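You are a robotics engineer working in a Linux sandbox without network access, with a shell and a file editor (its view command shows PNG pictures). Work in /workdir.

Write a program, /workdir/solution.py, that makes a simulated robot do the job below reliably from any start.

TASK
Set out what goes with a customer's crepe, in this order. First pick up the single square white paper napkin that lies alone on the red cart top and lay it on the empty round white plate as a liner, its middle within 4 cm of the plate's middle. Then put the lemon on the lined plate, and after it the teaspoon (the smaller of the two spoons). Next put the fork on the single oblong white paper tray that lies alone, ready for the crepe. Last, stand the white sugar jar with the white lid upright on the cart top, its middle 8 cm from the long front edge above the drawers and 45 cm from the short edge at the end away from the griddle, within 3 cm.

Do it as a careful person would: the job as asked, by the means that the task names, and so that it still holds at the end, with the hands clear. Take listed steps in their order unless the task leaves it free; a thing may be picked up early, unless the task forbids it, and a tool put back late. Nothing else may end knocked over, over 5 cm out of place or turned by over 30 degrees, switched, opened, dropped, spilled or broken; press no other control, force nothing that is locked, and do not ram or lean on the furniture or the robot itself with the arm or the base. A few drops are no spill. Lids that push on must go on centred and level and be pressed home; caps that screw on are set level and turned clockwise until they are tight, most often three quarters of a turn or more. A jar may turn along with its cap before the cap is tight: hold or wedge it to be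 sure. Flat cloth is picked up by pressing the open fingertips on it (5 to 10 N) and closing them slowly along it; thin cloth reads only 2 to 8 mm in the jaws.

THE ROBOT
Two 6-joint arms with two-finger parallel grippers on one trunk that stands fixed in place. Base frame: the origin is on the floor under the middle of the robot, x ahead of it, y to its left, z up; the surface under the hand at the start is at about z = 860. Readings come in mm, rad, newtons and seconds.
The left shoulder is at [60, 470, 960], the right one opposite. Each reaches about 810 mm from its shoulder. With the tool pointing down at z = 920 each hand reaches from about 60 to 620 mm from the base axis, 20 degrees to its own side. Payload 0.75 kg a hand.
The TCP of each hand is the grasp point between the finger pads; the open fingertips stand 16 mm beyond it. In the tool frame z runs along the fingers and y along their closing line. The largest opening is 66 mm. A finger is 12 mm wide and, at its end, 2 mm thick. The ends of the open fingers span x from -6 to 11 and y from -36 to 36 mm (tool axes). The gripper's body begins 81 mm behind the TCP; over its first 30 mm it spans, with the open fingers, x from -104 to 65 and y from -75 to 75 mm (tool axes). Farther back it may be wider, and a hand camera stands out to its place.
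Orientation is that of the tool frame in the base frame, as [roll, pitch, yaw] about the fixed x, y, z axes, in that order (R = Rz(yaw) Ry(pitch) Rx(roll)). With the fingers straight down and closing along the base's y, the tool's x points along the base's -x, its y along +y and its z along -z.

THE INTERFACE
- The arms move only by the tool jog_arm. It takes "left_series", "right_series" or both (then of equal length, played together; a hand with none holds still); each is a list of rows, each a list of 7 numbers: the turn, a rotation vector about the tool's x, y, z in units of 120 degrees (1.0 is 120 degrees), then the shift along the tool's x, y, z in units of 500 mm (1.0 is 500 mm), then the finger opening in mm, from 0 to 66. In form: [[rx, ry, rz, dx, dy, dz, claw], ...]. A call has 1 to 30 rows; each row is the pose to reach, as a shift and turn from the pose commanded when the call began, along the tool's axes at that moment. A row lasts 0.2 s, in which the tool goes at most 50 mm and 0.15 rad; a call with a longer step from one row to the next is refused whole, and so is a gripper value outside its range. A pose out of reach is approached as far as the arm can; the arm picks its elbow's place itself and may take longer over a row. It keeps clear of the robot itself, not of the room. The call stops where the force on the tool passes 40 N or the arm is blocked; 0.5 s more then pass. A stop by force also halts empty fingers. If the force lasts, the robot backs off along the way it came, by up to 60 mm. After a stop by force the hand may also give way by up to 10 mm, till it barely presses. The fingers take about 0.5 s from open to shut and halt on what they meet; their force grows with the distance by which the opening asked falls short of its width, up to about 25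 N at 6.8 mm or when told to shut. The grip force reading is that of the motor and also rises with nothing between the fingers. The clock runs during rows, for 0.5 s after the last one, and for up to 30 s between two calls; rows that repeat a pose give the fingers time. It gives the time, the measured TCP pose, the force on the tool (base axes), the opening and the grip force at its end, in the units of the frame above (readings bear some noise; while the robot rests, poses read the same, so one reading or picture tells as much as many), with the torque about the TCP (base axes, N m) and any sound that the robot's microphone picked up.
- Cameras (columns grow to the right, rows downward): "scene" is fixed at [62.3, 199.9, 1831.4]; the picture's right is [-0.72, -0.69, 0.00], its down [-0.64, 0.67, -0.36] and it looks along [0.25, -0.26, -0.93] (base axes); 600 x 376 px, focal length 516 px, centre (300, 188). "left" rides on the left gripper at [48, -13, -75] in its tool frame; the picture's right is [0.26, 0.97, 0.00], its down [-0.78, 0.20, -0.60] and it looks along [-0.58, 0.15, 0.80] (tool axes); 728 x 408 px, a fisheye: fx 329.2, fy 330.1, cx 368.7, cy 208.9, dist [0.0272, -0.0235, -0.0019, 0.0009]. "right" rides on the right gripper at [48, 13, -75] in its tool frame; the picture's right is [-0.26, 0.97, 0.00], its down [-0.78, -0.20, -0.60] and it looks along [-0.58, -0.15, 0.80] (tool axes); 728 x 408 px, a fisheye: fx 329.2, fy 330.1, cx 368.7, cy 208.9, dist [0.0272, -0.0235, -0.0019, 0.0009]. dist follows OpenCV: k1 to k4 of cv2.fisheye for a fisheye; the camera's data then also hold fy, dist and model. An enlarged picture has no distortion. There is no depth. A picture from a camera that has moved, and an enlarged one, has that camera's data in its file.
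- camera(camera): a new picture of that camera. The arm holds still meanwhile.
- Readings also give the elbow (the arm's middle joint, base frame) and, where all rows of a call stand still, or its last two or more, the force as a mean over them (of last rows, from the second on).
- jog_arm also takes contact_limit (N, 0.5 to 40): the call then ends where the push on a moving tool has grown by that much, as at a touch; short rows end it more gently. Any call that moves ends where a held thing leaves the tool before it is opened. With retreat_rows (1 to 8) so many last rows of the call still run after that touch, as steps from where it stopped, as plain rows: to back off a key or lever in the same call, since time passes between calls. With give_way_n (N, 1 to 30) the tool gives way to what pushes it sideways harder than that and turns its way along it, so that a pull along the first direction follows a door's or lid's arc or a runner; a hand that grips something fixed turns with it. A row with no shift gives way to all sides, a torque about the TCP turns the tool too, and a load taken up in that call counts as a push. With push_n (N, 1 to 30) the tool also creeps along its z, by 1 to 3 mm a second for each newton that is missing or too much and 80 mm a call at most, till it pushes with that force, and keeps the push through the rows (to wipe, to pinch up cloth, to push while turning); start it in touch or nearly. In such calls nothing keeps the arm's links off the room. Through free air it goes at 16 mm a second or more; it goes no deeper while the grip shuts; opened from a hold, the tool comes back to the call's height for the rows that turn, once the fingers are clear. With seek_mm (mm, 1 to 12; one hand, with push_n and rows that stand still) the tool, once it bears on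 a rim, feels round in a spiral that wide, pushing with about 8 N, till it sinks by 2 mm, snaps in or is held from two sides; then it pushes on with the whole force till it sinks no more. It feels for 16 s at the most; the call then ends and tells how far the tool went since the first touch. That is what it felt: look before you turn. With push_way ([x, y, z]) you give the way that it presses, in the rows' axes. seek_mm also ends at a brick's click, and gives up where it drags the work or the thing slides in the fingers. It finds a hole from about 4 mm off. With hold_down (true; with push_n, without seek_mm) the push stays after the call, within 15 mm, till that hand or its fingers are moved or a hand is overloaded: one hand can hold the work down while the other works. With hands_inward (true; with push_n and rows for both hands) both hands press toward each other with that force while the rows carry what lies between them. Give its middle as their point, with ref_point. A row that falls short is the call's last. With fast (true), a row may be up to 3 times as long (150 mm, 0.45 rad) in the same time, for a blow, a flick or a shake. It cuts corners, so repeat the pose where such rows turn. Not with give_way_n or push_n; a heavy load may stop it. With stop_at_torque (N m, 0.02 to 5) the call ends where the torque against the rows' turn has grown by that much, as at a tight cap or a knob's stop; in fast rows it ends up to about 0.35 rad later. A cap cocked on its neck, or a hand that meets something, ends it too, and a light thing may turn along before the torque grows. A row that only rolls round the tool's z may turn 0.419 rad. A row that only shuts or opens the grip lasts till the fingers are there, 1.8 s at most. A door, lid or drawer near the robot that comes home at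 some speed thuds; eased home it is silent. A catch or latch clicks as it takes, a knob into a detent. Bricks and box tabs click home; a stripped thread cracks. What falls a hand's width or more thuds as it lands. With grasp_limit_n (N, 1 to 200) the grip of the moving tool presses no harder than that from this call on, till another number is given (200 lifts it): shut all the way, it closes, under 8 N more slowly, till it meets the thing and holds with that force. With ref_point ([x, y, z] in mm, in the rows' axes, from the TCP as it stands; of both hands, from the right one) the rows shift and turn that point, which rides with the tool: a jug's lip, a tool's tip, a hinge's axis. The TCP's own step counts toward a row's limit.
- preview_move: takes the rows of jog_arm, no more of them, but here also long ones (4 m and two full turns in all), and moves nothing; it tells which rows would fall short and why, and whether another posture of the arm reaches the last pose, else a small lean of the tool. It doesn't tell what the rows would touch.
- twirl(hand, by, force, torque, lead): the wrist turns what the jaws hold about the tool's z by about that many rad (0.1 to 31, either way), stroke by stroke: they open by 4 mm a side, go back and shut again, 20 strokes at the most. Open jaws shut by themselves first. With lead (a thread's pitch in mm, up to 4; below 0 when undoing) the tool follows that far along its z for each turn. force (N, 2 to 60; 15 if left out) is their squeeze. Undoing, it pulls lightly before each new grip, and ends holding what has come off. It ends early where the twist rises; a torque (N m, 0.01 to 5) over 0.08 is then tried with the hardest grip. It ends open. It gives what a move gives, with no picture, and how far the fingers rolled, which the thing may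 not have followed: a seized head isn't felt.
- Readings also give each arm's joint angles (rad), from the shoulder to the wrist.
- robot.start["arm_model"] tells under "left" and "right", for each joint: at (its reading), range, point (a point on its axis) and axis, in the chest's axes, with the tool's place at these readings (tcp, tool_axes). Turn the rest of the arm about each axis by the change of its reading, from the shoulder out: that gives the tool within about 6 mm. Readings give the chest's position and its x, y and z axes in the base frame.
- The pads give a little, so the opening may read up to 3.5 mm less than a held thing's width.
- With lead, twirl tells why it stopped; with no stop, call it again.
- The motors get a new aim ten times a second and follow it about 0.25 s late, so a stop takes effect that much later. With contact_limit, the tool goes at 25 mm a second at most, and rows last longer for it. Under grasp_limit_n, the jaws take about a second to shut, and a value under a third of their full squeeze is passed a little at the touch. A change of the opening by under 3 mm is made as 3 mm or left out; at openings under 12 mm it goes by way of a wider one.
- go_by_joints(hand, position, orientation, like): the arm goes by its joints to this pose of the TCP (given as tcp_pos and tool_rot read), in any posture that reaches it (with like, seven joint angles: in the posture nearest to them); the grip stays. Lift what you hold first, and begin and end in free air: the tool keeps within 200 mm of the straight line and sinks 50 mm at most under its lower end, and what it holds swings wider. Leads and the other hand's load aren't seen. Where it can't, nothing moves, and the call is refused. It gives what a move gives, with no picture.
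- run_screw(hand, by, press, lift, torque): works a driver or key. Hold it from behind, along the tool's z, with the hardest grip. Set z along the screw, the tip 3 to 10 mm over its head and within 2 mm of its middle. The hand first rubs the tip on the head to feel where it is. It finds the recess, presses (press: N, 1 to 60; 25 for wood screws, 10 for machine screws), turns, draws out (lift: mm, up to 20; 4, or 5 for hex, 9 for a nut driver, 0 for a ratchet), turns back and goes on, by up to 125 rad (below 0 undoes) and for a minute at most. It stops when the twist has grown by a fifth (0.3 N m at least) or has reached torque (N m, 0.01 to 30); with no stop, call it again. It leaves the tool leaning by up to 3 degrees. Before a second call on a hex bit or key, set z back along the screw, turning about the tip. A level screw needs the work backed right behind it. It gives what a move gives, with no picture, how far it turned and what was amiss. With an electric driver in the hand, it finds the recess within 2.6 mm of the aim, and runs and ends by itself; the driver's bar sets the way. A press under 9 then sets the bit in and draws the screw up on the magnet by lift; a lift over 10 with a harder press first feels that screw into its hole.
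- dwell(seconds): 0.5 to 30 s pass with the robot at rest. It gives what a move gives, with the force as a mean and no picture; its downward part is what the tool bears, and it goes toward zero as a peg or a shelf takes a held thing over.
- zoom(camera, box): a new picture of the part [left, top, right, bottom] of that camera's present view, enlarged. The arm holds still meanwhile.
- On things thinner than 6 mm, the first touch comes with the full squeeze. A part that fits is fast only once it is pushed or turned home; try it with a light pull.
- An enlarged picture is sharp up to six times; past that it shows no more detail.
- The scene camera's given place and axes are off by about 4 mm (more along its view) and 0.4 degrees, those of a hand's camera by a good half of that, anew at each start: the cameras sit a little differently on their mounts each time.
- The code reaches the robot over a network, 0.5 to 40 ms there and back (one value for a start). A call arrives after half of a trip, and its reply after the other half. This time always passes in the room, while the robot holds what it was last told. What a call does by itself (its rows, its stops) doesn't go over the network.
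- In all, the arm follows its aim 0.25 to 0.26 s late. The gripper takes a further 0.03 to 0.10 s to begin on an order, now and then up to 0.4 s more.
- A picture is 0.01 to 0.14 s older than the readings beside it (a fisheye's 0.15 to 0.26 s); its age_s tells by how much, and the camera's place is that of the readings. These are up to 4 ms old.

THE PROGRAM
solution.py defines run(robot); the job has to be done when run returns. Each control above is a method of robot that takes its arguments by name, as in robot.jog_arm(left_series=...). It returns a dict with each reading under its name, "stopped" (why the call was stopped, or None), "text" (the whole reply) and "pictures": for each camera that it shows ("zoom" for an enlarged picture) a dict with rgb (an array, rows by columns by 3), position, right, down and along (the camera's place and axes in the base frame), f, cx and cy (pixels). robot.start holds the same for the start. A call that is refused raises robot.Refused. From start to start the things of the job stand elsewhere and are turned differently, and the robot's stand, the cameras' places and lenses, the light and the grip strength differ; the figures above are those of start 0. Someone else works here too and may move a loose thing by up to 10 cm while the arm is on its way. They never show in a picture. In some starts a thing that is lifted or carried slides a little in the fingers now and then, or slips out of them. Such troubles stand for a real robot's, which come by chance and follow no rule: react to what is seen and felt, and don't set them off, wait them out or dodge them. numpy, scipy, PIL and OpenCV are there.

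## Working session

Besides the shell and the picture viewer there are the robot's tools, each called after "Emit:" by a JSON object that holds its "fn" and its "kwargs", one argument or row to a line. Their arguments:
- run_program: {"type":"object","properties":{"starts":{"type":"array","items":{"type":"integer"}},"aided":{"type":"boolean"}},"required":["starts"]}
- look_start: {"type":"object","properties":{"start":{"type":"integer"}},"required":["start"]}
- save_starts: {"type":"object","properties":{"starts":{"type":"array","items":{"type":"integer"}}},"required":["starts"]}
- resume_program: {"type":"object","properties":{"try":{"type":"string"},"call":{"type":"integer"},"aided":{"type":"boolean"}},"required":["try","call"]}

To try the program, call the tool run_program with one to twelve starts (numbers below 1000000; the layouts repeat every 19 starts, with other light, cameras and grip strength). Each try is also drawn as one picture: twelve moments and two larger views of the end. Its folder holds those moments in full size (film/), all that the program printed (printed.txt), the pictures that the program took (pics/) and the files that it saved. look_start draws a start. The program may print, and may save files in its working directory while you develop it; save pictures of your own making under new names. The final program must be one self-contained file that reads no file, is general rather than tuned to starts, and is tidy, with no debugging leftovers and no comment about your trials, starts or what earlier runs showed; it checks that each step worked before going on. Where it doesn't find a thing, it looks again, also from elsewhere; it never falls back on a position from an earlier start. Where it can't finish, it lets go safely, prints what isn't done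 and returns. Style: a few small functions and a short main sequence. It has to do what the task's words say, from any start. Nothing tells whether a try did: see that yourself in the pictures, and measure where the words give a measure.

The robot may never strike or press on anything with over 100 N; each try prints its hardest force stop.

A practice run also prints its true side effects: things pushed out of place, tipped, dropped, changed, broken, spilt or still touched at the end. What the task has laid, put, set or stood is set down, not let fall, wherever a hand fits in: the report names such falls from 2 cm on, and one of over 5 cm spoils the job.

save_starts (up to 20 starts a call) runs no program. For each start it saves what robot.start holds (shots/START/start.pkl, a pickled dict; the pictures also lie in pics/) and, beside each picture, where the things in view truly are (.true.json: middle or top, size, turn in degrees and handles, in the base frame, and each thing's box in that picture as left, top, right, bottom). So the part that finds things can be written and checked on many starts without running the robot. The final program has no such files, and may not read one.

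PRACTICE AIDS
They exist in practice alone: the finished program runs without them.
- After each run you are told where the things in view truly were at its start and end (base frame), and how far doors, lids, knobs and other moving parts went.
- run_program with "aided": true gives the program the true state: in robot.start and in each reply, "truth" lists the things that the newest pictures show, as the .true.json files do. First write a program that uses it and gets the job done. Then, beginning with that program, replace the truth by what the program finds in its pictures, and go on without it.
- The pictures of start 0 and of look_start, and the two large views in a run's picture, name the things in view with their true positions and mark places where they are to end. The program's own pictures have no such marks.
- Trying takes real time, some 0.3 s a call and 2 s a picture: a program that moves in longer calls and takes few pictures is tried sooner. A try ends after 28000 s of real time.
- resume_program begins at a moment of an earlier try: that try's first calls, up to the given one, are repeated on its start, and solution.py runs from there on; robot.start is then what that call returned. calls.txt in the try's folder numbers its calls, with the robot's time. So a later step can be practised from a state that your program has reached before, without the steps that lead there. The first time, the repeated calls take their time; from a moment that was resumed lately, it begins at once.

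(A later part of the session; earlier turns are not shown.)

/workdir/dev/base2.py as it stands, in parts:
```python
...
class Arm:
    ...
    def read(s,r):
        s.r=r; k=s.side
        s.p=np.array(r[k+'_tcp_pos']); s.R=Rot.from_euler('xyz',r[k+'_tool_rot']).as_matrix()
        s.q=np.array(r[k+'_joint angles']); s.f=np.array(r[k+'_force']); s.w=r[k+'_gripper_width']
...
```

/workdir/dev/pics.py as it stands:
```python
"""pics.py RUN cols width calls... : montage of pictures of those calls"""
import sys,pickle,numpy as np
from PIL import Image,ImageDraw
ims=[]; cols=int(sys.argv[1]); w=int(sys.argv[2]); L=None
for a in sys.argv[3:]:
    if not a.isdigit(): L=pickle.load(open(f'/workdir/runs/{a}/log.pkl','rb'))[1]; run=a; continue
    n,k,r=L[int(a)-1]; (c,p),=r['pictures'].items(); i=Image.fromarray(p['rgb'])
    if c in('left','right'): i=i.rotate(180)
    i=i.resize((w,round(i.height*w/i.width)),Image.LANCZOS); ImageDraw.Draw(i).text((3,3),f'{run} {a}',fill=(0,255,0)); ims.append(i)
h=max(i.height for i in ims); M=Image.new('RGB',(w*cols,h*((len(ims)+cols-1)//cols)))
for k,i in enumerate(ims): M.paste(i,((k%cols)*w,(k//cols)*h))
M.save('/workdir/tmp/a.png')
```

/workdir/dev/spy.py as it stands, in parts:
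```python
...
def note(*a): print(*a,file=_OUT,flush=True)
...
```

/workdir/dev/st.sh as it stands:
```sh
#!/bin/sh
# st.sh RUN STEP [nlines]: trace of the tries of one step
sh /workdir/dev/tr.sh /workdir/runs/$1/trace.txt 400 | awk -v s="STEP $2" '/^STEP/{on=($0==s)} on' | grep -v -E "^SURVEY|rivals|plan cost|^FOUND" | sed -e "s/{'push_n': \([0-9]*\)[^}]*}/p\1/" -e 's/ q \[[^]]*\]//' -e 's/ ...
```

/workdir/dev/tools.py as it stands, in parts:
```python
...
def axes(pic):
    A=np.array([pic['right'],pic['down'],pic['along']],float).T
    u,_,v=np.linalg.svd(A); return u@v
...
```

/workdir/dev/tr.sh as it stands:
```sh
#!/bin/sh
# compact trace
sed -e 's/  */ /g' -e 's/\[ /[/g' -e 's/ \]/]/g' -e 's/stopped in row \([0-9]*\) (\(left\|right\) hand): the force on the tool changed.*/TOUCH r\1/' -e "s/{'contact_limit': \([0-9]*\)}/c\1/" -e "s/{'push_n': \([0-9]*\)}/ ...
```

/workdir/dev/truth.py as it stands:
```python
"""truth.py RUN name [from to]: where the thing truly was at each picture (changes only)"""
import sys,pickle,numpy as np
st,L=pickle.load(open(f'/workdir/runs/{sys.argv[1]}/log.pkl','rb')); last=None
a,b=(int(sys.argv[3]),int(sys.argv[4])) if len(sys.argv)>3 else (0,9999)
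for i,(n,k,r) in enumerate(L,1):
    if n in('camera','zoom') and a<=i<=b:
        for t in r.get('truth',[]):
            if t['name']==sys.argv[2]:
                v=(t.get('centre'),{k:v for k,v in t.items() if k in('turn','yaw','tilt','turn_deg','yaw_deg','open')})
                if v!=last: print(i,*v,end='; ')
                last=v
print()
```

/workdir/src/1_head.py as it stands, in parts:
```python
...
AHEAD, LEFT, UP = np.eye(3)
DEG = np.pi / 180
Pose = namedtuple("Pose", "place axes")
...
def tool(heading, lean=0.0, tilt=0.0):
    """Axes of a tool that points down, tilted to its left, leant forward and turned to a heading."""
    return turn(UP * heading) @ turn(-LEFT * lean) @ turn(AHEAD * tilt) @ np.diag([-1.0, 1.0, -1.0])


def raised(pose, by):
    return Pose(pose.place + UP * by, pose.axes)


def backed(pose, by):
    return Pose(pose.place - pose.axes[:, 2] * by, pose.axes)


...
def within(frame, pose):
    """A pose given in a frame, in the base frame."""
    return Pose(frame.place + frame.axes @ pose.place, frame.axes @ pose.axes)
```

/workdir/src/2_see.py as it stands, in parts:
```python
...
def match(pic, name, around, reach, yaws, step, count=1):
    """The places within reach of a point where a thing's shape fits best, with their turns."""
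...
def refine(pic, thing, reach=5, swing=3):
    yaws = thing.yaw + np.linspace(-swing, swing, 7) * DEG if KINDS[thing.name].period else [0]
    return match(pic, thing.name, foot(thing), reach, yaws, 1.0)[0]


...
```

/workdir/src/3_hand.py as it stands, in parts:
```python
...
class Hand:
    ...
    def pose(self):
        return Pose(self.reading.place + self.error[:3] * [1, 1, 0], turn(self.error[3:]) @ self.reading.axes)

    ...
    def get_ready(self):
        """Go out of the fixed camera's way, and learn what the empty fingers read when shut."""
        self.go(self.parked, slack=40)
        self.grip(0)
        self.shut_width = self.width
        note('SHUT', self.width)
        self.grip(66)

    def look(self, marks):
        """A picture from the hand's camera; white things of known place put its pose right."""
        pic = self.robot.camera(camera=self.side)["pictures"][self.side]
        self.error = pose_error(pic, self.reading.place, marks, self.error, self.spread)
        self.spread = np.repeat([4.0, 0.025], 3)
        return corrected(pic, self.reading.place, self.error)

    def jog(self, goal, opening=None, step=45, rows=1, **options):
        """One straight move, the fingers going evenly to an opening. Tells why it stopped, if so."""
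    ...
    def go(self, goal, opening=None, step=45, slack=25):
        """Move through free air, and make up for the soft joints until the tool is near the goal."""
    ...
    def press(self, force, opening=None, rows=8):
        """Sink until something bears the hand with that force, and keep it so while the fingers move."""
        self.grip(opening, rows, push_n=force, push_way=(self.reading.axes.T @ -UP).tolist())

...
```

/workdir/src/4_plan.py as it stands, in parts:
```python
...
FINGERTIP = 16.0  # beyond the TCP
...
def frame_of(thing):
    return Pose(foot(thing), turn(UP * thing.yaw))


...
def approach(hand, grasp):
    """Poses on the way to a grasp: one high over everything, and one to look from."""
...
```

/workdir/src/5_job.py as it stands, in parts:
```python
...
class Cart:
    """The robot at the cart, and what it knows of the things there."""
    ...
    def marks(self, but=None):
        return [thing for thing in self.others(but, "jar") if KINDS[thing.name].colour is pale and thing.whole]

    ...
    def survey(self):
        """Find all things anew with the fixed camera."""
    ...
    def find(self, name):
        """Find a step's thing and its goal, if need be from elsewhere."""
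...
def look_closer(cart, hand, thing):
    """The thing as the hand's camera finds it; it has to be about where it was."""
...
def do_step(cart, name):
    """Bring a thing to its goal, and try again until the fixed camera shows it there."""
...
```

Emit:
{"fn": "run_program", "kwargs": {
  "starts": [18,30,103,166,115,37],
  "aided": true
}}

```text
start 18: the program ran to its end; ended at 278 s after 161 calls; force stops 0; side effects: none; picture: runs/021_start18/film.png
truly, at the start (base frame, mm): paper napkin middle [290.0, 330.0, 860.0], its own corners [[227.0, 388.0, 860.0], [232.0, 267.0, 860.0], [353.0, 272.0, 860.0], [348.0, 393.0, 860.0]], 100% lying open; side plate middle [480.0, 310.0, 870.0], turned -90.0 degrees; lemon middle [448.0, 133.0, 888.0], turned 39.0 degrees; teaspoon middle [584.0, 73.0, 867.0], turned 170.0 degrees; fork middle [370.0, 100.0, 871.0], turned -90.0 degrees; paper tray middle [270.0, 100.0, 864.0], turned 0.0 degrees; sugar jar middle [450.0, -50.0, 928.0], turned -90.0 degrees; cart front strip top [320.0, 590.0, 860.0], turned -90.0 degrees; white sugar lid middle [450.0, -50.0, 994.0], turned -90.0 degrees; crepe griddle plug middle [510.0, 593.0, 978.0], turned -180.0 degrees; crepe middle [620.0, -200.0, 866.0], its own corners [[534.0, -114.0, 866.0], [533.0, -287.0, 866.0], [707.0, -287.0, 866.0], [695.0, -99.0, 866.0]], 100% lying open; crepe platter middle [620.0, -200.0, 869.0], turned -90.0 degrees
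truly, at the end (base frame, mm): paper napkin middle [476.0, 312.0, 870.0], its own corners [[417.0, 359.0, 873.0], [421.0, 267.0, 866.0], [534.0, 258.0, 871.0], [532.0, 361.0, 867.0]], 85% lying open; side plate middle [480.0, 310.0, 870.0], turned -90.0 degrees; lemon middle [481.0, 339.0, 895.0], turned -1.0 degrees; teaspoon middle [474.0, 269.0, 877.0], turned 176.0 degrees; fork middle [268.0, 98.0, 874.0], turned -90.0 degrees; paper tray middle [270.0, 101.0, 864.0], turned 0.0 degrees; sugar jar middle [277.0, -96.0, 928.0], turned -89.0 degrees; cart front strip top [320.0, 590.0, 860.0], turned -90.0 degrees; white sugar lid middle [277.0, -96.0, 994.0], turned -89.0 degrees
the teaspoon is not where it was

start 30: the program ran to its end; ended at 311 s after 164 calls; force stops 0; side effects: none; picture: runs/021_start30/film.png
truly, at the start (base frame, mm): paper napkin middle [290.0, 280.0, 860.0], its own corners [[227.0, 338.0, 860.0], [232.0, 217.0, 860.0], [353.0, 222.0, 860.0], [348.0, 343.0, 860.0]], 100% lying open; side plate middle [480.0, 260.0, 870.0], turned -90.0 degrees; lemon middle [441.0, 38.0, 888.0], turned -115.0 degrees; teaspoon middle [553.0, 77.0, 867.0], turned 117.0 degrees; fork middle [370.0, 50.0, 871.0], turned -90.0 degrees; paper tray middle [270.0, 50.0, 864.0], turned 0.0 degrees; sugar jar middle [450.0, -100.0, 928.0], turned -90.0 degrees; cart front strip top [320.0, 540.0, 860.0], turned -90.0 degrees; white sugar lid middle [450.0, -100.0, 994.0], turned -90.0 degrees; crepe middle [620.0, -250.0, 866.0], its own corners [[534.0, -164.0, 866.0], [533.0, -337.0, 866.0], [707.0, -337.0, 866.0], [695.0, -149.0, 866.0]], 100% lying open; crepe platter middle [620.0, -250.0, 869.0], turned -90.0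 degrees
truly, at the end (base frame, mm): paper napkin middle [479.0, 261.0, 870.0], its own corners [[423.0, 310.0, 871.0], [419.0, 220.0, 866.0], [535.0, 206.0, 871.0], [536.0, 305.0, 868.0]], 82% lying open; side plate middle [480.0, 260.0, 870.0], turned -90.0 degrees; lemon middle [487.0, 286.0, 895.0], turned -175.0 degrees; teaspoon middle [476.0, 221.0, 876.0], turned 176.0 degrees; fork middle [269.0, 52.0, 874.0], turned -90.0 degrees; paper tray middle [270.0, 51.0, 864.0], turned 0.0 degrees; sugar jar middle [278.0, -146.0, 928.0], turned -92.0 degrees; cart front strip top [320.0, 540.0, 860.0], turned -90.0 degrees; white sugar lid middle [278.0, -146.0, 994.0], turned -92.0 degrees

start 103: the program ran to its end; ended at 322 s after 179 calls; force stops 0; side effects: none; picture: runs/021_start103/film.png
truly, at the start (base frame, mm): paper napkin middle [290.0, 330.0, 860.0], its own corners [[227.0, 388.0, 860.0], [232.0, 267.0, 860.0], [353.0, 272.0, 860.0], [348.0, 393.0, 860.0]], 100% lying open; side plate middle [480.0, 310.0, 870.0], turned -90.0 degrees; lemon middle [437.0, 50.0, 888.0], turned 2.0 degrees; teaspoon middle [670.0, 107.0, 867.0], turned -177.0 degrees; fork middle [370.0, 100.0, 871.0], turned -90.0 degrees; paper tray middle [270.0, 100.0, 864.0], turned 0.0 degrees; sugar jar middle [450.0, -50.0, 928.0], turned -90.0 degrees; cart front strip top [320.0, 590.0, 860.0], turned -90.0 degrees; sponge middle [520.0, -440.0, 876.0]; coin middle [620.0, -420.0, 861.0], turned -10.0 degrees; coin middle [660.0, -470.0, 861.0], turned -50.0 degrees; coin middle [700.0, -430.0, 861.0], turned -90.0 degrees; crepe middle [620.0, -200.0, 866.0], its own corners [[534.0, -114.0, 866.0], [533.0, -287.0, 866.0],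 [707.0, -287.0, 866.0], [695.0, -99.0, 866.0]], 100% lying open; crepe platter middle [620.0, -200.0, 869.0], turned -90.0 degrees; white sugar lid middle [450.0, -50.0, 994.0], turned -90.0 degrees; crepe griddle cord middle [511.0, 744.0, 875.0]
truly, at the end (base frame, mm): paper napkin middle [477.0, 314.0, 870.0], its own corners [[417.0, 360.0, 873.0], [420.0, 268.0, 866.0], [536.0, 268.0, 866.0], [529.0, 364.0, 869.0]], 82% lying open; side plate middle [480.0, 310.0, 870.0], turned -90.0 degrees; lemon middle [476.0, 337.0, 895.0], turned 2.0 degrees; teaspoon middle [479.0, 269.0, 876.0], turned -163.0 degrees; fork middle [271.0, 103.0, 874.0], turned -89.0 degrees; paper tray middle [270.0, 100.0, 864.0], turned 0.0 degrees; sugar jar middle [266.0, -102.0, 928.0], turned -90.0 degrees; cart front strip top [320.0, 590.0, 860.0], turned -90.0 degrees; white sugar lid middle [266.0, -102.0, 994.0], turned -90.0 degrees
the left hand was stopped: stopped in row 6 (left hand): the held thing left the tool; the commanded pose is now the measured one

start 166: the program ran to its end; ended at 291 s after 166 calls; force stops 0; side effects: none; picture: runs/021_start166/film.png
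truly, at the start (base frame, mm): paper napkin middle [340.0, 330.0, 860.0], its own corners [[277.0, 388.0, 860.0], [282.0, 267.0, 860.0], [403.0, 272.0, 860.0], [398.0, 393.0, 860.0]], 100% lying open; side plate middle [530.0, 310.0, 870.0], turned -90.0 degrees; lemon middle [489.0, 60.0, 888.0], turned 177.0 degrees; teaspoon middle [586.0, 137.0, 867.0], turned 15.0 degrees; fork middle [420.0, 100.0, 871.0], turned -90.0 degrees; paper tray middle [320.0, 100.0, 864.0], turned 0.0 degrees; sugar jar middle [500.0, -50.0, 928.0], turned -90.0 degrees; cart front strip top [370.0, 590.0, 860.0], turned -90.0 degrees; sponge middle [570.0, -440.0, 876.0]; coin middle [670.0, -420.0, 861.0], turned -10.0 degrees; coin middle [710.0, -470.0, 861.0], turned -50.0 degrees; coin middle [750.0, -430.0, 861.0], turned -90.0 degrees; crepe middle [670.0, -200.0, 866.0], its own corners [[584.0, -114.0, 866.0], [583.0, -287.0, 866.0], [757.0, -287.0, 866.0], [745.0, -99.0, 866.0]], 100% lying open; crepe platter middle [670.0, -200.0, 869.0], turned -90.0 degrees; white sugar lid middle [500.0, -50.0, 994.0], turned -90.0 degrees
truly, at the end (base frame, mm): paper napkin middle [527.0, 311.0, 870.0], its own corners [[475.0, 358.0, 866.0], [467.0, 267.0, 871.0], [583.0, 261.0, 866.0], [584.0, 350.0, 874.0]], 79% lying open; side plate middle [530.0, 310.0, 870.0], turned -90.0 degrees; lemon middle [535.0, 337.0, 895.0], turned 178.0 degrees; teaspoon middle [531.0, 272.0, 876.0], turned 3.0 degrees; fork middle [319.0, 101.0, 874.0], turned -89.0 degrees; paper tray middle [320.0, 101.0, 864.0], turned 0.0 degrees; sugar jar middle [331.0, -106.0, 928.0], turned -90.0 degrees; cart front strip top [370.0, 590.0, 860.0], turned -90.0 degrees; white sugar lid middle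 [331.0, -106.0, 994.0], turned -90.0 degrees

start 115: the program ran to its end; ended at 309 s after 174 calls; force stops 0; side effects: teaspoon tipped; picture: runs/021_start115/film.png
truly, at the start (base frame, mm): paper napkin middle [290.0, 280.0, 860.0], its own corners [[227.0, 338.0, 860.0], [232.0, 217.0, 860.0], [353.0, 222.0, 860.0], [348.0, 343.0, 860.0]], 100% lying open; side plate middle [480.0, 260.0, 870.0], turned -90.0 degrees; lemon middle [448.0, 78.0, 888.0], turned 45.0 degrees; teaspoon middle [584.0, 43.0, 867.0], turned 164.0 degrees; fork middle [370.0, 50.0, 871.0], turned -90.0 degrees; paper tray middle [270.0, 50.0, 864.0], turned 0.0 degrees; sugar jar middle [450.0, -100.0, 928.0], turned -90.0 degrees; cart front strip top [320.0, 540.0, 860.0], turned -90.0 degrees; white sugar lid middle [450.0, -100.0, 994.0], turned -90.0 degrees; steel ladle tray middle [715.0, 297.0, 868.0], turned -89.0 degrees; crepe middle [620.0, -250.0, 866.0], its own corners [[534.0, -164.0, 866.0], [533.0, -337.0, 866.0], [707.0, -337.0, 866.0], [695.0, -149.0, 866.0]], 100% lying open; crepe platter middle [620.0, -250.0, 869.0], turned -90.0 degrees
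truly, at the end (base frame, mm): paper napkin middle [477.0, 267.0, 870.0], its own corners [[418.0, 319.0, 875.0], [420.0, 217.0, 871.0], [534.0, 213.0, 866.0], [532.0, 312.0, 870.0]], 87% lying open; side plate middle [480.0, 260.0, 870.0], turned -90.0 degrees; lemon middle [479.0, 287.0, 895.0], turned 5.0 degrees; teaspoon middle [489.0, 225.0, 871.0], turned -154.0 degrees; fork middle [269.0, 51.0, 874.0], turned -88.0 degrees; paper tray middle [270.0, 50.0, 864.0], turned 0.0 degrees; sugar jar middle [279.0, -156.0, 928.0], turned -90.0 degrees; cart front strip top [320.0, 540.0, 860.0], turned -90.0 degrees; white sugar lid middle [279.0, -156.0, 994.0], turned -90.0 degrees
the teaspoon is not where it was

start 37: the program ran to its end; ended at 253 s after 143 calls; force stops 0; side effects: none; picture: runs/021_start37/film.png
truly, at the start (base frame, mm): paper napkin middle [290.0, 330.0, 860.0], its own corners [[227.0, 388.0, 860.0], [232.0, 267.0, 860.0], [353.0, 272.0, 860.0], [348.0, 393.0, 860.0]], 100% lying open; side plate middle [480.0, 310.0, 870.0], turned -90.0 degrees; lemon middle [448.0, 133.0, 888.0], turned 39.0 degrees; teaspoon middle [584.0, 73.0, 867.0], turned 170.0 degrees; fork middle [370.0, 100.0, 871.0], turned -90.0 degrees; paper tray middle [270.0, 100.0, 864.0], turned 0.0 degrees; sugar jar middle [450.0, -50.0, 928.0], turned -90.0 degrees; cart front strip top [320.0, 590.0, 860.0], turned -90.0 degrees; white sugar lid middle [450.0, -50.0, 994.0], turned -90.0 degrees; crepe griddle plug middle [510.0, 593.0, 978.0], turned -180.0 degrees; crepe middle [620.0, -200.0, 866.0], its own corners [[534.0, -114.0, 866.0], [533.0, -287.0, 866.0], [707.0, -287.0, 866.0], [695.0, -99.0, 866.0]], 100%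 lying open; crepe platter middle [620.0, -200.0, 869.0], turned -90.0 degrees; steel ladle tray middle [715.0, 347.0, 868.0], turned -89.0 degrees
truly, at the end (base frame, mm): paper napkin middle [483.0, 304.0, 869.0], its own corners [[424.0, 356.0, 866.0], [422.0, 258.0, 872.0], [541.0, 251.0, 874.0], [536.0, 350.0, 866.0]], 87% lying open; side plate middle [480.0, 310.0, 870.0], turned -90.0 degrees; lemon middle [492.0, 345.0, 895.0], turned 11.0 degrees; teaspoon middle [482.0, 277.0, 875.0], turned -177.0 degrees; fork middle [269.0, 99.0, 874.0], turned -89.0 degrees; paper tray middle [270.0, 101.0, 864.0], turned 0.0 degrees; sugar jar middle [276.0, -100.0, 928.0], turned -90.0 degrees; cart front strip top [320.0, 590.0, 860.0], turned -90.0 degrees; white sugar lid middle [276.0, -100.0, 994.0], turned -90.0 degrees
```

```bash
cd /workdir && sh dev/st.sh 021_start115 teaspoon | tail -52; python dev/truth.py 021_start115 teaspoon | tail -12
```

```text
STEP teaspoon
65 123.8 l [367.1 186.2 1055.1] F [-9.9 9.7 -4.9] w 66.0 0.2 
 high err [-0.7 7.1 -1.1] [-0.8 1.8 -1.4]
67 126.3 l [526.2 57.6 959.8] F [-14.3 16.4 -1.9] w 66.0 0.0 
68 127.2 l [519.3 56.8 940.2] F [12.6 -14. 1.7] w 66.0 0.0 
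69 128.2 l [517.5 57.5 945.6] F [10.3 -9.8 -5.4] w 66.0 0.1 
70 129.1 l [518.5 58.3 955.7] F [11.8 -11.5 -4.1] w 66.0 0.1 
 closer teaspoon [585. 43.5 868.] [1.5 -3. 0.] -1 0.80 0.43 err [-1. 8.6 0.2] [-0. 1.7 -1.4]
72 130.8 l [561.5 41.7 931.7] F [-16.4 16.2 -1.5] w 28.0 0.1 
73 132.0 l [562.9 41.9 912.3] F [-17.7 19.4 -1.4] w 28.0 0.0 
74 133.5 l [572.2 36. 881.5] F [-20.2 19.9 0.8] w 28.0 0.0 
 closer teaspoon [592. 20.5 868.] [8.5 -23.5 0.] 12 0.26 -0.01 err [-1. 8.6 0.2] [-0. 1.7 -1.4]
TROUBLE the teaspoon is not where it was
76 135.3 l [563.4 42.6 887.7] F [18.3 -17.1 -6.3] w 28.0 0.1 
77 136.8 l [531.5 51.6 938.8] F [18.6 -17.2 -2.8] w 28.0 0.1 
78 138.9 l [375.2 185.4 1065.2] F [10.5 -12.5 3.6] w 28.0 0.0 
79 141.7 l [39.5 225.7 1122.5] F [3. 2.6 -9.2] w 66.0 0.0 
 short edge 0.24 [208.6 -602.2 860.]
STEP teaspoon
83 155.4 l [341.1 155.4 1057.9] F [-9.3 11.1 -5.7] w 66.0 0.1 
 high err [-0.8 7.2 -0.8] [-0.4 2. -1.9]
85 157.7 l [477.2 27.3 959.6] F [-12.8 13.3 -0.8] w 66.0 0.0 
 closer teaspoon [527.5 18.5 868.] [0. -1.5 0.] 0 0.66 0.00 err [-1.6 8.6 0.2] [0.3 2.1 -1.5]
87 159.3 l [508.5 16. 914.2] F [-15.7 17.2 -0.6] w 28.0 0.0 
88 160.8 l [518.2 10.6 886.9] F [-11.5 13.5 2.] w 28.0 0.0 
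 closer teaspoon [527.4 18.5 868.] [0. 0. 0.] 0 0.66 0.00 err [-1.1 7.7 -1.3] [0.1 1.7 -1.7]
90 163.2 l [520. 7.8 882.7] F [-9.2 6.9 8.3] w 28.8 1.5 p5 
91 164.4 l [520.8 8.7 882.2] F [-4.9 4.5 7.5] w 13.6 0.4 
92 166.7 l [520.9 8.5 882.1] F [5.4 -10.5 12.9] w 14.0 1.0 p5 
93 167.8 l [521.7 9. 881.7] F [2.7 -3.6 8.5] w 4.4 33.3 
 grasp off [3. -4. 6.7]
94 169.9 l [516.2 15.8 899.] F [-4.3 5.6 -7.2] w 1.6 32.9 
95 171.3 l [519.4 13.7 923.3] F [3. -2.8 -7.3] w 1.2 32.9 
96 174.2 l [486.9 213.1 937.6] F [13.3 -13.2 -2.3] w 1.2 32.7 
97 175.1 l [490. 217.1 938.8] F [8.3 -5.3 -0.4] w 1.2 32.7 
98 176.1 l [488.2 216.9 938.1] F [2.1 1. 2.] w 1.2 33.3 
99 177.0 l [485.1 216.5 931.5] F [-4.6 6.2 0.6] w 1.2 32.9 
 over err [-0.6 9.4 -2.6] [0.1 1.5 -1.7]
101 178.6 l [488.5 212.6 900.2] F [0.5 -1.2 10.6] w 1.2 33.0 
102 179.6 l [489.4 210.5 898.7] F [7.3 -8.7 16.9] w 1.6 33.2 
103 180.5 l [489.3 210.7 898.6] F [10.3 -11.3 17.1] w 1.6 33.0 
104 181.4 l [487. 214.6 897.6] F [3.4 -3.8 17.6] w 1.6 32.6 
 bare plate 0.000
106 184.3 l [482.8 218.7 895.8] F [1.6 -1.8 9.6] w 2.0 33.0 p3 
107 185.2 l [481.4 219.9 895.7] F [-1.3 0.8 4.2] w 1.6 33.0 
108 186.8 l [481.4 219.9 895.7] F [3.2 -4.3 0.9] w 21.6 0.1 
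 put off [-6.1 6.6 14.7]
109 188.3 l [468.4 223.6 904.7] F [0.7 0.4 -10.] w 21.6 0.0 
110 189.9 l [445. 212. 959.] F [2.1 -0.6 -8.5] w 21.6 0.1 
111 191.4 l [411.2 230.2 1060.2] F [0.3 -1.5 -9.] w 21.6 0.1 
112 195.1 l [39.8 224. 1126.] F [2.2 6.7 -7.4] w 65.6 0.1 
 short edge 0.24 [208.6 -602.2 860.]
7 [584.0, 43.0, 867.0] {'yaw': 164.0, 'tilt': 0}; 75 [528.0, 17.0, 867.0] {'yaw': 176.0, 'tilt': 18}; 100 [491.0, 226.0, 910.0] {'yaw': -164.0, 'tilt': 83}; 105 [492.0, 225.0, 877.0] {'yaw': -158.0, 'tilt': 103}; 113 [489.0, 225.0, 871.0] {'yaw': -154.0, 'tilt': 172}; 
```

```bash
cd /workdir && cat > dev/grasps.py <<'EOF'
import sys,glob,pickle,re,numpy as np
from scipy.spatial.transform import Rotation as R
for run in sorted(sum([glob.glob(f'/workdir/runs/{p}_*') for p in sys.argv[1:]],[])):
    T=open(run+'/trace.txt').read().split('\n'); L=pickle.load(open(run+'/log.pkl','rb'))[1]; step=None
    for i,l in enumerate(T):
        if l.startswith('STEP'): step=l.split()[1]
        if 'grasp off' in l and step in('teaspoon','fork'):
            n=int(T[i-1].split()[0]); r=L[n-1][2]; A=R.from_euler('xyz',r['left_tool_rot']).as_matrix()
            W=[x[2]['left_gripper_width'] for x in L[n-1:n+12] if 'left_gripper_width' in x[2] and x[2]['left_gripper_force']>20]
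            tl=[t['tilt'] for x in L[n:n+12] for t in x[2].get('truth',[]) if t['name']==step]
            print(run[-11:].lstrip('/'),step[:4],'off',re.sub(' +',' ',l.split('off')[1]),'lean %.0f tilt %.0f'%(np.degrees(np.arcsin(-A[2,0])),np.degrees(np.arcsin(A[2,1]))),'w',W[0] if W else None,min(W+[99]),'tl',sorted(set(tl)))
EOF
python dev/grasps.py 012 013 014 021; python dev/pics.py 2 728 021_start115 86 89 100 105
```

```text
012_start1 teas off  [5.4 0.1 6. ] lean 34 tilt -5 w 5.0 5.0 tl [17, 18, 19, 20]
012_start1 fork off  [ 0.1 -3.7 2.1] lean 10 tilt 7 w 5.6 5.6 tl [1, 2, 3]
012_start2 teas off  [-0.5 -7. 3.5] lean 20 tilt -1 w 4.7 4.6 tl [16, 17, 18, 30]
012_start2 fork off  [0.4 0.1 1.3] lean 0 tilt -1 w 6.0 6.0 tl [0, 1, 3]
012_start3 teas off  [ 5.8 -1.5 3.9] lean 25 tilt -7 w 5.5 5.5 tl [2, 3, 4]
012_start3 fork off  [-4.2 -1.4 0.8] lean 2 tilt -1 w 6.2 6.2 tl [1, 2, 3]
012_start6 teas off  [1.8 0.6 4.3] lean 28 tilt -5 w 5.3 5.3 tl [1, 2, 3, 4, 9, 16]
012_start6 fork off  [-4. -0.8 -1.9] lean 0 tilt 2 w 6.5 6.3 tl [1, 3]
012_start7 teas off  [ 3.5 -3.3 1.4] lean 30 tilt 4 w 5.6 5.6 tl [3, 4, 5]
012_start7 fork off  [-4.3 -1.1 -0.5] lean -1 tilt -1 w 6.3 6.3 tl [0, 1, 2, 3]
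013_start11 teas off  [ 0.8 -3.5 5.4] lean 23 tilt 3 w 4.9 4.8 tl [1, 2, 3]
013_start11 fork off  [-2.2 1.8 3.6] lean 8 tilt -2 w 6.4 6.4 tl [1, 2, 3]
013_start12 teas off  [-0.8 -4.2 8.8] lean 28 tilt -0 w 5.3 5.3 tl [7, 9, 18, 19, 20, 21]
013_start12 fork off  [-1.2 0. 1. ] lean 4 tilt -0 w 6.2 6.1 tl [0, 1, 2, 3]
013_start13 teas off  [ 4. -5.5 -0.5] lean 23 tilt 9 w 4.8 4.8 tl [1, 2, 3]
013_start13 fork off  [-0.6 -4.6 -1.5] lean -3 tilt 3 w 6.0 6.0 tl [0, 1, 2, 3]
013_start14 teas off  [ 2.6 -1.7 -1.5] lean 17 tilt -5 w 5.8 5.8 tl [5, 6, 9, 15]
013_start14 fork off  [ 1.2 -0.2 1.3] lean 1 tilt -4 w 6.1 6.0 tl [0, 1, 2, 3]
013_start16 teas off  [ 4.4 -1.6 10.8] lean 48 tilt -10 w 1.8 1.8 tl [13, 81, 82, 83, 84, 86]
013_start16 fork off  [-1.9 -0.2 2. ] lean 8 tilt 2 w 6.2 6.2 tl [0, 1, 2, 3]
013_start18 teas off  [ 2.8 -3. 4.7] lean 30 tilt -1 w 4.4 4.4 tl [1, 2, 3, 10, 18]
013_start18 teas off  [ 4.7 -1.1 -0.2] lean -1 tilt -16 w 4.4 2.6 tl [20]
013_start18 teas off  [ 2.2 0.4 -0.3] lean -1 tilt -16 w 4.1 2.6 tl [20]
014_start12 teas off  [-4.1 -6.6 4.3] lean 14 tilt -2 w 4.8 4.7 tl [12, 16, 17, 18, 19]
014_start12 fork off  [-3.1 -0.8 0.8] lean 4 tilt -0 w 6.1 6.0 tl [1, 2, 3]
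014_start18 teas off  [ 3.5 -5.2 4.7] lean 30 tilt -1 w 4.4 4.4 tl [7, 8, 9, 10, 17, 18]
014_start2 teas off  [-0.3 -5.9 3.6] lean 21 tilt -1 w 4.7 4.7 tl [2, 11, 12]
014_start2 fork off  [ 2.7 -0.9 1.3] lean 0 tilt -1 w 6.0 6.0 tl [0, 1, 3]
014_start22 teas off  [ 5.3 -0.3 3.9] lean 25 tilt -7 w 5.5 5.5 tl [2, 3, 4, 5]
014_start22 fork off  [-1.2 0. 0.7] lean 3 tilt -0 w 6.5 6.5 tl [0, 1, 2, 3]
014_start26 teas off  [ 2.5 -3.5 0.4] lean 35 tilt 7 w 1.7 1.7 tl [15, 78, 79, 80]
014_start26 fork off  [-3.5 -2. 0.1] lean 4 tilt -1 w 6.3 5.9 tl [0, 1, 2, 3]
014_start30 teas off  [-0.9 -4.7 7.1] lean 23 tilt -1 w 4.8 4.8 tl [0, 1, 2, 3]
21_start103 teas off  [4.1 0.2 6.8] lean 48 tilt -7 w 4.9 4.9 tl [5, 7, 8, 9, 10]
21_start103 fork off  [-2. -0.6 0.7] lean 0 tilt 1 w 5.7 0.0 tl [0]
21_start103 fork off  [ 1.6 -0.3 0.5] lean -0 tilt 1 w 6.0 5.7 tl [0, 1, 3]
21_start115 teas off  [ 3. -4. 6.7] lean 33 tilt -5 w 4.4 1.2 tl [82, 83, 84, 87, 100, 103]
21_start115 fork off  [-0.2 -2.1 0.6] lean -1 tilt 2 w 6.0 6.0 tl [0, 1, 3]
21_start166 teas off  [ 2.2 1.5 -1.7] lean 17 tilt -5 w 5.2 5.2 tl [1, 2, 3]
21_start166 fork off  [-1.7 -1.5 1.3] lean 1 tilt -3 w 5.9 5.9 tl [1, 2, 3]
021_start18 teas off  [1.7 1.8 3.1] lean 14 tilt -1 w 4.4 4.4 tl [15, 16, 17]
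021_start18 fork off  [-0.4 -0.5 1.7] lean 2 tilt -1 w 5.9 5.9 tl [1, 2, 3]
021_start30 teas off  [-1.4 -2.9 7.2] lean 23 tilt -1 w 4.4 4.4 tl [4, 5, 6, 7, 22]
021_start30 fork off  [0.2 0.1 2.1] lean 2 tilt -2 w 6.3 6.3 tl [0, 1, 2, 3]
021_start37 teas off  [ 4. -0.9 4.1] lean 30 tilt -5 w 4.9 4.8 tl [7, 8, 9, 17]
021_start37 fork off  [-2.2 1.5 1.7] lean 1 tilt -1 w 6.2 6.1 tl [0, 1, 2, 3]
```

View /workdir/tmp/a.png

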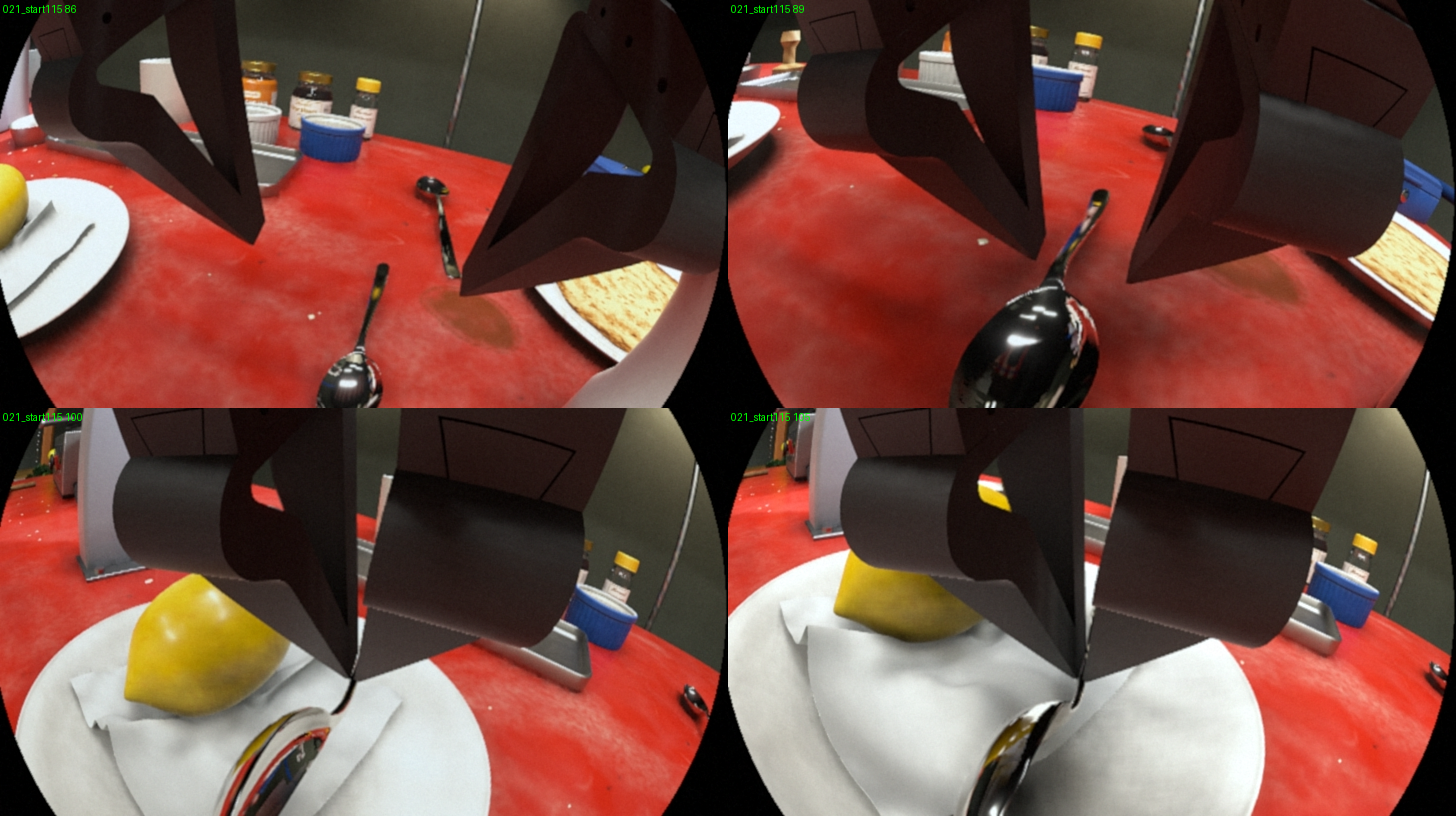

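```bash
cd /workdir && cat > tmp/x_roll.py <<'EOF'

def run(robot):
    cart = Cart(robot)
    for hand in cart.hands.values():
        hand.get_ready()
    cart.survey()
    do_step(cart, "lemon")
    cart.find("teaspoon")
    hand = cart.hands["left"]; thing = cart.things["teaspoon"]
    heading = 0 if np.cos(thing.yaw + 35 * DEG) > 0 else 180
    def mk(along, lean, tilt, side=0):
        return backed(Pose(AHEAD * along + LEFT * side + UP * 14 * abs(np.sin(tilt * DEG)), tool(heading * DEG, lean * DEG, tilt * DEG)), FINGERTIP)
    high, hover = approach(hand, within(frame_of(thing), mk(2, 30, 0)))
    hand.go(high, 66); hand.look(cart.marks()); hand.go(hover, step=30, slack=8)
    thing = look_closer(cart, hand, thing); frame = frame_of(thing)
    def A():
        for opening in (14, 0):
            hand.press(5); hand.grip(opening)
    def B():
        hand.press(5); hand.grip(14); hand.press(5); hand.grip(0, 12)
    methods = [("A", A, 2), ("B", B, 2), ("A", A, -25), ("B", B, -25)]
    k = int(abs(robot.start["left_tcp_pos"][0]) * 10) % 2
    methods = methods[::-1] if k else methods[2:] + methods[:2][::-1]
    for tilt, side in ((8, 6), (-8, -6), (8, -6), (-8, 6), (16, 6), (-16, -6), (16, -6), (-16, 6)):
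        for mname, method, along in methods:
            grip = mk(along, 35, tilt, side)
            hand.go(raised(within(frame, grip), 22), 28, step=15, slack=5)
            hand.go(raised(within(frame, grip), 10), 28, step=10, slack=4)
            method(); w0 = hand.width
            local = frame.axes.T @ (hand.pose.place - within(frame, grip).place)
            frame = Pose(frame.place + frame.axes[:, 1] * (local[1] + side), frame.axes)
            at = hand.pose
            hand.go(raised(at, 30), step=12, slack=7); hand.grip(0, 4); w1 = hand.width
            hand.go(raised(at, 8), step=10, slack=5); hand.press(3, rows=8); hand.grip(28, 3)
            hand.jog(raised(hand.pose, 15), step=10)
            t = None
            if w1 < 3:
                r = robot.camera(camera="left"); t = [x["tilt"] for x in r["truth"] if x["name"] == "teaspoon"]
            note("TRIAL", mname, along, "tilt", tilt, "side %.1f" % (local[1] + side), "dz %.1f" % local[2], "w", w0, w1, "ROLLED" if w1 < 3 else "", t or "")
            if t and t[0] > 60: return
            if t:
                hand.go(backed(within(frame, grip), 80), 66, slack=8); pic = hand.look(cart.marks())
                thing = refine(pic, match(pic, "teaspoon", frame.place, 25, thing.yaw + np.arange(-24, 25, 4) * DEG, 1.5)[0]); frame = frame_of(thing)
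EOF
cat src/1_head.py src/2_see.py src/3_hand.py src/4_plan.py src/5_job.py tmp/x_roll.py dev/spy.py > solution.py
```

```text
(no output)
```

Emit:
{"fn": "run_program", "kwargs": {
  "starts": [12,2,18,115],
  "aided": true
}}

```text
start 12: the program crashed; ended at 467 s after 313 calls; force stops 1, the hardest at 40 N; side effects: none; picture: runs/022_start12/film.png
truly, at the start (base frame, mm): paper napkin middle [290.0, 280.0, 860.0], its own corners [[227.0, 338.0, 860.0], [232.0, 217.0, 860.0], [353.0, 222.0, 860.0], [348.0, 343.0, 860.0]], 100% lying open; side plate middle [480.0, 260.0, 870.0], turned -90.0 degrees; lemon middle [439.0, 86.0, 888.0], turned 4.0 degrees; teaspoon middle [560.0, 88.0, 867.0], turned -37.0 degrees; fork middle [370.0, 50.0, 871.0], turned -90.0 degrees; paper tray middle [270.0, 50.0, 864.0], turned 0.0 degrees; sugar jar middle [450.0, -100.0, 928.0], turned -90.0 degrees; cart front strip top [320.0, 540.0, 860.0], turned -90.0 degrees; white sugar lid middle [450.0, -100.0, 994.0], turned -90.0 degrees; crepe griddle plug middle [510.0, 543.0, 978.0], turned 180.0 degrees; crepe middle [620.0, -250.0, 866.0], its own corners [[534.0, -164.0, 866.0], [533.0, -337.0, 866.0], [707.0, -337.0, 866.0], [695.0, -149.0, 866.0]], 100% lying open; crepe platter middle [620.0, -250.0, 869.0], turned -90.0 degrees
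truly, at the end (base frame, mm): paper napkin middle [290.0, 280.0, 860.0], its own corners [[227.0, 338.0, 860.0], [232.0, 217.0, 860.0], [353.0, 222.0, 860.0], [348.0, 343.0, 860.0]], 100% lying open; side plate middle [480.0, 260.0, 870.0], turned -90.0 degrees; lemon middle [480.0, 289.0, 895.0], turned 4.0 degrees; teaspoon middle [602.0, 85.0, 867.0], turned -87.0 degrees; fork middle [370.0, 50.0, 871.0], turned -90.0 degrees; paper tray middle [270.0, 50.0, 864.0], turned 0.0 degrees; sugar jar middle [450.0, -100.0, 928.0], turned -90.0 degrees; cart front strip top [320.0, 540.0, 860.0], turned -90.0 degrees; spoon middle [690.0, -40.0, 869.0], turned 2.0 degrees; steel ladle tray middle [715.0, 297.0, 868.0], turned -89.0 degrees; ramekin middle [840.0, 100.0, 883.0], turned -90.0 degrees; ramekin middle [830.0, 220.0, 883.0], turned -90.0 degrees; white sugar lid middle [450.0, -100.0, 994.0], turned -90.0 degrees; honey jar middle [950.0, 160.0, 908.0], turned -102.0 degrees; lid middle [950.0, 160.0, 952.0], turned -102.0 degrees; cinnamon jar middle [955.0, 70.0, 910.0], turned -85.0 degrees
Traceback (most recent call last):
  File "solution.py", line 983, in run
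    try: _run(_Spy(robot))
         ~~~~^^^^^^^^^^^^^
  File "solution.py", line 946, in run
    hand.go(raised(within(frame, grip), 22), 28, step=15, slack=5)
    ~~~~~~~^^^^^^^^^^^^^^^^^^^^^^^^^^^^^^^^^^^^^^^^^^^^^^^^^^^^^^^
  File "solution.py", line 462, in go
    raise Trouble(f"the {self.side} hand was stopped: {stopped}")
<run_path>.Trouble: the left hand was stopped: stopped in row 2 (left hand): the force on the tool passed its limit at 40 N (the readings are from after the stop); the commanded pose is now the measured one

start 2: the program crashed; ended at 359 s after 244 calls; force stops 0; side effects: ladle tray was pushed out of place; picture: runs/022_start2/film.png
truly, at the start (base frame, mm): paper napkin middle [290.0, 280.0, 860.0], its own corners [[227.0, 338.0, 860.0], [232.0, 217.0, 860.0], [353.0, 222.0, 860.0], [348.0, 343.0, 860.0]], 100% lying open; side plate middle [480.0, 260.0, 870.0], turned -90.0 degrees; lemon middle [439.0, 98.0, 888.0], turned -102.0 degrees; teaspoon middle [558.0, 70.0, 867.0], turned 138.0 degrees; fork middle [370.0, 50.0, 871.0], turned -90.0 degrees; paper tray middle [270.0, 50.0, 864.0], turned 0.0 degrees; sugar jar middle [450.0, -100.0, 928.0], turned -90.0 degrees; cart front strip top [320.0, 540.0, 860.0], turned -90.0 degrees; white sugar lid middle [450.0, -100.0, 994.0], turned -90.0 degrees; crepe griddle plug middle [510.0, 543.0, 978.0], turned -180.0 degrees; steel ladle tray middle [715.0, 297.0, 868.0], turned -89.0 degrees; oil dish middle [680.0, 540.0, 875.0], turned -90.0 degrees
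truly, at the end (base frame, mm): paper napkin middle [290.0, 280.0, 860.0], its own corners [[227.0, 338.0, 860.0], [232.0, 217.0, 860.0], [353.0, 222.0, 860.0], [348.0, 343.0, 860.0]], 100% lying open; side plate middle [478.0, 259.0, 870.0], turned -90.0 degrees; lemon middle [481.0, 284.0, 895.0], turned -173.0 degrees; teaspoon middle [568.0, 177.0, 867.0], turned -169.0 degrees; fork middle [370.0, 50.0, 871.0], turned -90.0 degrees; paper tray middle [270.0, 50.0, 864.0], turned 0.0 degrees; sugar jar middle [450.0, -100.0, 928.0], turned -90.0 degrees; cart front strip top [320.0, 540.0, 860.0], turned -90.0 degrees; steel ladle tray middle [642.0, 294.0, 868.0], turned -55.0 degrees; ramekin middle [840.0, 100.0, 883.0], turned -90.0 degrees; ramekin middle [833.0, 221.0, 883.0], turned -92.0 degrees; spoon middle [690.0, -40.0, 869.0], turned 2.0 degrees; honey jar middle [950.0, 160.0, 908.0], turned -102.0 degrees; lid middle [950.0, 160.0, 952.0], turned -102.0 degrees; cinnamon jar middle [955.0, 70.0, 910.0], turned -85.0 degrees; apricot jam jar middle [940.0, 260.0, 911.0], turned -80.0 degrees
Traceback (most recent call last):
  File "solution.py", line 983, in run
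    try: _run(_Spy(robot))
         ~~~~^^^^^^^^^^^^^
  File "solution.py", line 952, in run
    hand.go(raised(at, 30), step=12, slack=7); hand.grip(0, 4); w1 = hand.width
    ~~~~~~~^^^^^^^^^^^^^^^^^^^^^^^^^^^^^^^^^^
  File "solution.py", line 462, in go
    raise Trouble(f"the {self.side} hand was stopped: {stopped}")
<run_path>.Trouble: the left hand was stopped: stopped in row 4 (left hand): the held thing left the tool; the commanded pose is now the measured one

start 18: the program crashed; ended at 84 s after 47 calls; force stops 1, the hardest at 40 N; side effects: none; picture: runs/022_start18/film.png
truly, at the start (base frame, mm): paper napkin middle [290.0, 330.0, 860.0], its own corners [[227.0, 388.0, 860.0], [232.0, 267.0, 860.0], [353.0, 272.0, 860.0], [348.0, 393.0, 860.0]], 100% lying open; side plate middle [480.0, 310.0, 870.0], turned -90.0 degrees; lemon middle [448.0, 133.0, 888.0], turned 39.0 degrees; teaspoon middle [584.0, 73.0, 867.0], turned 170.0 degrees; fork middle [370.0, 100.0, 871.0], turned -90.0 degrees; paper tray middle [270.0, 100.0, 864.0], turned 0.0 degrees; sugar jar middle [450.0, -50.0, 928.0], turned -90.0 degrees; cart front strip top [320.0, 590.0, 860.0], turned -90.0 degrees; white sugar lid middle [450.0, -50.0, 994.0], turned -90.0 degrees; crepe griddle plug middle [510.0, 593.0, 978.0], turned -180.0 degrees; crepe middle [620.0, -200.0, 866.0], its own corners [[534.0, -114.0, 866.0], [533.0, -287.0, 866.0], [707.0, -287.0, 866.0], [695.0, -99.0, 866.0]], 100% lying open; crepe platter middle [620.0, -200.0, 869.0], turned -90.0 degrees
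truly, at the end (base frame, mm): paper napkin middle [290.0, 330.0, 860.0], its own corners [[227.0, 388.0, 860.0], [232.0, 267.0, 860.0], [353.0, 272.0, 860.0], [348.0, 393.0, 860.0]], 100% lying open; side plate middle [480.0, 310.0, 870.0], turned -90.0 degrees; lemon middle [481.0, 338.0, 895.0], turned -1.0 degrees; teaspoon middle [584.0, 73.0, 867.0], turned 170.0 degrees; fork middle [370.0, 100.0, 871.0], turned -90.0 degrees; paper tray middle [270.0, 100.0, 864.0], turned 0.0 degrees; sugar jar middle [450.0, -50.0, 928.0], turned -90.0 degrees; cart front strip top [320.0, 590.0, 860.0], turned -90.0 degrees; spoon middle [690.0, 10.0, 869.0], turned 2.0 degrees; white sugar lid middle [450.0, -50.0, 994.0], turned -90.0 degrees; ramekin middle [840.0, 150.0, 883.0], turned -90.0 degrees; crepe middle [620.0, -200.0, 866.0], its own corners [[534.0, -114.0, 866.0], [533.0, -287.0, 866.0], [707.0, -287.0, 866.0], [695.0, -99.0, 866.0]], 100% lying open; crepe platter middle [620.0, -200.0, 869.0], turned -90.0 degrees; cart locker drawer middle [451.0, -128.0, 737.0], slid to 0.0 (shut 0.0, open 475.0); steel ladle tray middle [715.0, 347.0, 868.0], turned -89.0 degrees; ramekin middle [830.0, 270.0, 883.0], turned -90.0 degrees
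truly, parts that move: cart locker drawer slides from 0 (shut) to 475 (open) mm: 0 at the start, 0 to 0 on the way, 0 at the end
Traceback (most recent call last):
  File "solution.py", line 983, in run
    try: _run(_Spy(robot))
         ~~~~^^^^^^^^^^^^^
  File "solution.py", line 946, in run
    hand.go(raised(within(frame, grip), 22), 28, step=15, slack=5)
    ~~~~~~~^^^^^^^^^^^^^^^^^^^^^^^^^^^^^^^^^^^^^^^^^^^^^^^^^^^^^^^
  File "solution.py", line 462, in go
    raise Trouble(f"the {self.side} hand was stopped: {stopped}")
<run_path>.Trouble: the left hand was stopped: stopped in row 1 (left hand): the force on the tool passed its limit at 40 N (the readings are from after the stop); the commanded pose is now the measured one

start 115: the program crashed; ended at 97 s after 57 calls; force stops 0; side effects: teaspoon is still touched; picture: runs/022_start115/film.png
truly, at the start (base frame, mm): paper napkin middle [290.0, 280.0, 860.0], its own corners [[227.0, 338.0, 860.0], [232.0, 217.0, 860.0], [353.0, 222.0, 860.0], [348.0, 343.0, 860.0]], 100% lying open; side plate middle [480.0, 260.0, 870.0], turned -90.0 degrees; lemon middle [448.0, 78.0, 888.0], turned 45.0 degrees; teaspoon middle [584.0, 43.0, 867.0], turned 164.0 degrees; fork middle [370.0, 50.0, 871.0], turned -90.0 degrees; paper tray middle [270.0, 50.0, 864.0], turned 0.0 degrees; sugar jar middle [450.0, -100.0, 928.0], turned -90.0 degrees; cart front strip top [320.0, 540.0, 860.0], turned -90.0 degrees; white sugar lid middle [450.0, -100.0, 994.0], turned -90.0 degrees; steel ladle tray middle [715.0, 297.0, 868.0], turned -89.0 degrees; crepe middle [620.0, -250.0, 866.0], its own corners [[534.0, -164.0, 866.0], [533.0, -337.0, 866.0], [707.0, -337.0, 866.0], [695.0,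 -149.0, 866.0]], 100% lying open; crepe platter middle [620.0, -250.0, 869.0], turned -90.0 degrees
truly, at the end (base frame, mm): paper napkin middle [290.0, 280.0, 860.0], its own corners [[227.0, 338.0, 860.0], [232.0, 217.0, 860.0], [353.0, 222.0, 860.0], [348.0, 343.0, 860.0]], 100% lying open; side plate middle [480.0, 260.0, 870.0], turned -90.0 degrees; lemon middle [482.0, 277.0, 894.0], turned 12.0 degrees; teaspoon middle [578.0, 36.0, 867.0], turned 167.0 degrees; fork middle [370.0, 50.0, 871.0], turned -90.0 degrees; paper tray middle [270.0, 50.0, 864.0], turned 0.0 degrees; sugar jar middle [450.0, -100.0, 928.0], turned -90.0 degrees; cart front strip top [320.0, 540.0, 860.0], turned -90.0 degrees; spoon middle [690.0, -40.0, 869.0], turned 2.0 degrees; white sugar lid middle [450.0, -100.0, 994.0], turned -90.0 degrees; ramekin middle [840.0, 100.0, 883.0], turned -90.0 degrees; crepe middle [620.0, -250.0, 866.0], its own corners [[534.0, -164.0, 866.0], [533.0, -337.0, 866.0], [707.0, -337.0, 866.0], [695.0, -149.0, 866.0]], 100% lying open; crepe platter middle [620.0, -250.0, 869.0], turned -90.0 degrees; cart locker drawer middle [451.0, -178.0, 737.0], slid to 0.0 (shut 0.0, open 475.0); steel ladle tray middle [715.0, 297.0, 868.0], turned -89.0 degrees; ramekin middle [830.0, 220.0, 883.0], turned -90.0 degrees
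truly, parts that move: cart locker drawer slides from 0 (shut) to 475 (open) mm: 0 at the start, 0 to 0 on the way, 0 at the end
Traceback (most recent call last):
  File "solution.py", line 983, in run
    try: _run(_Spy(robot))
         ~~~~^^^^^^^^^^^^^
  File "solution.py", line 952, in run
    hand.go(raised(at, 30), step=12, slack=7); hand.grip(0, 4); w1 = hand.width
    ~~~~~~~^^^^^^^^^^^^^^^^^^^^^^^^^^^^^^^^^^
  File "solution.py", line 466, in go
    raise Trouble(f"the {self.side} hand does not get to its place")
<run_path>.Trouble: the left hand does not get to its place
```

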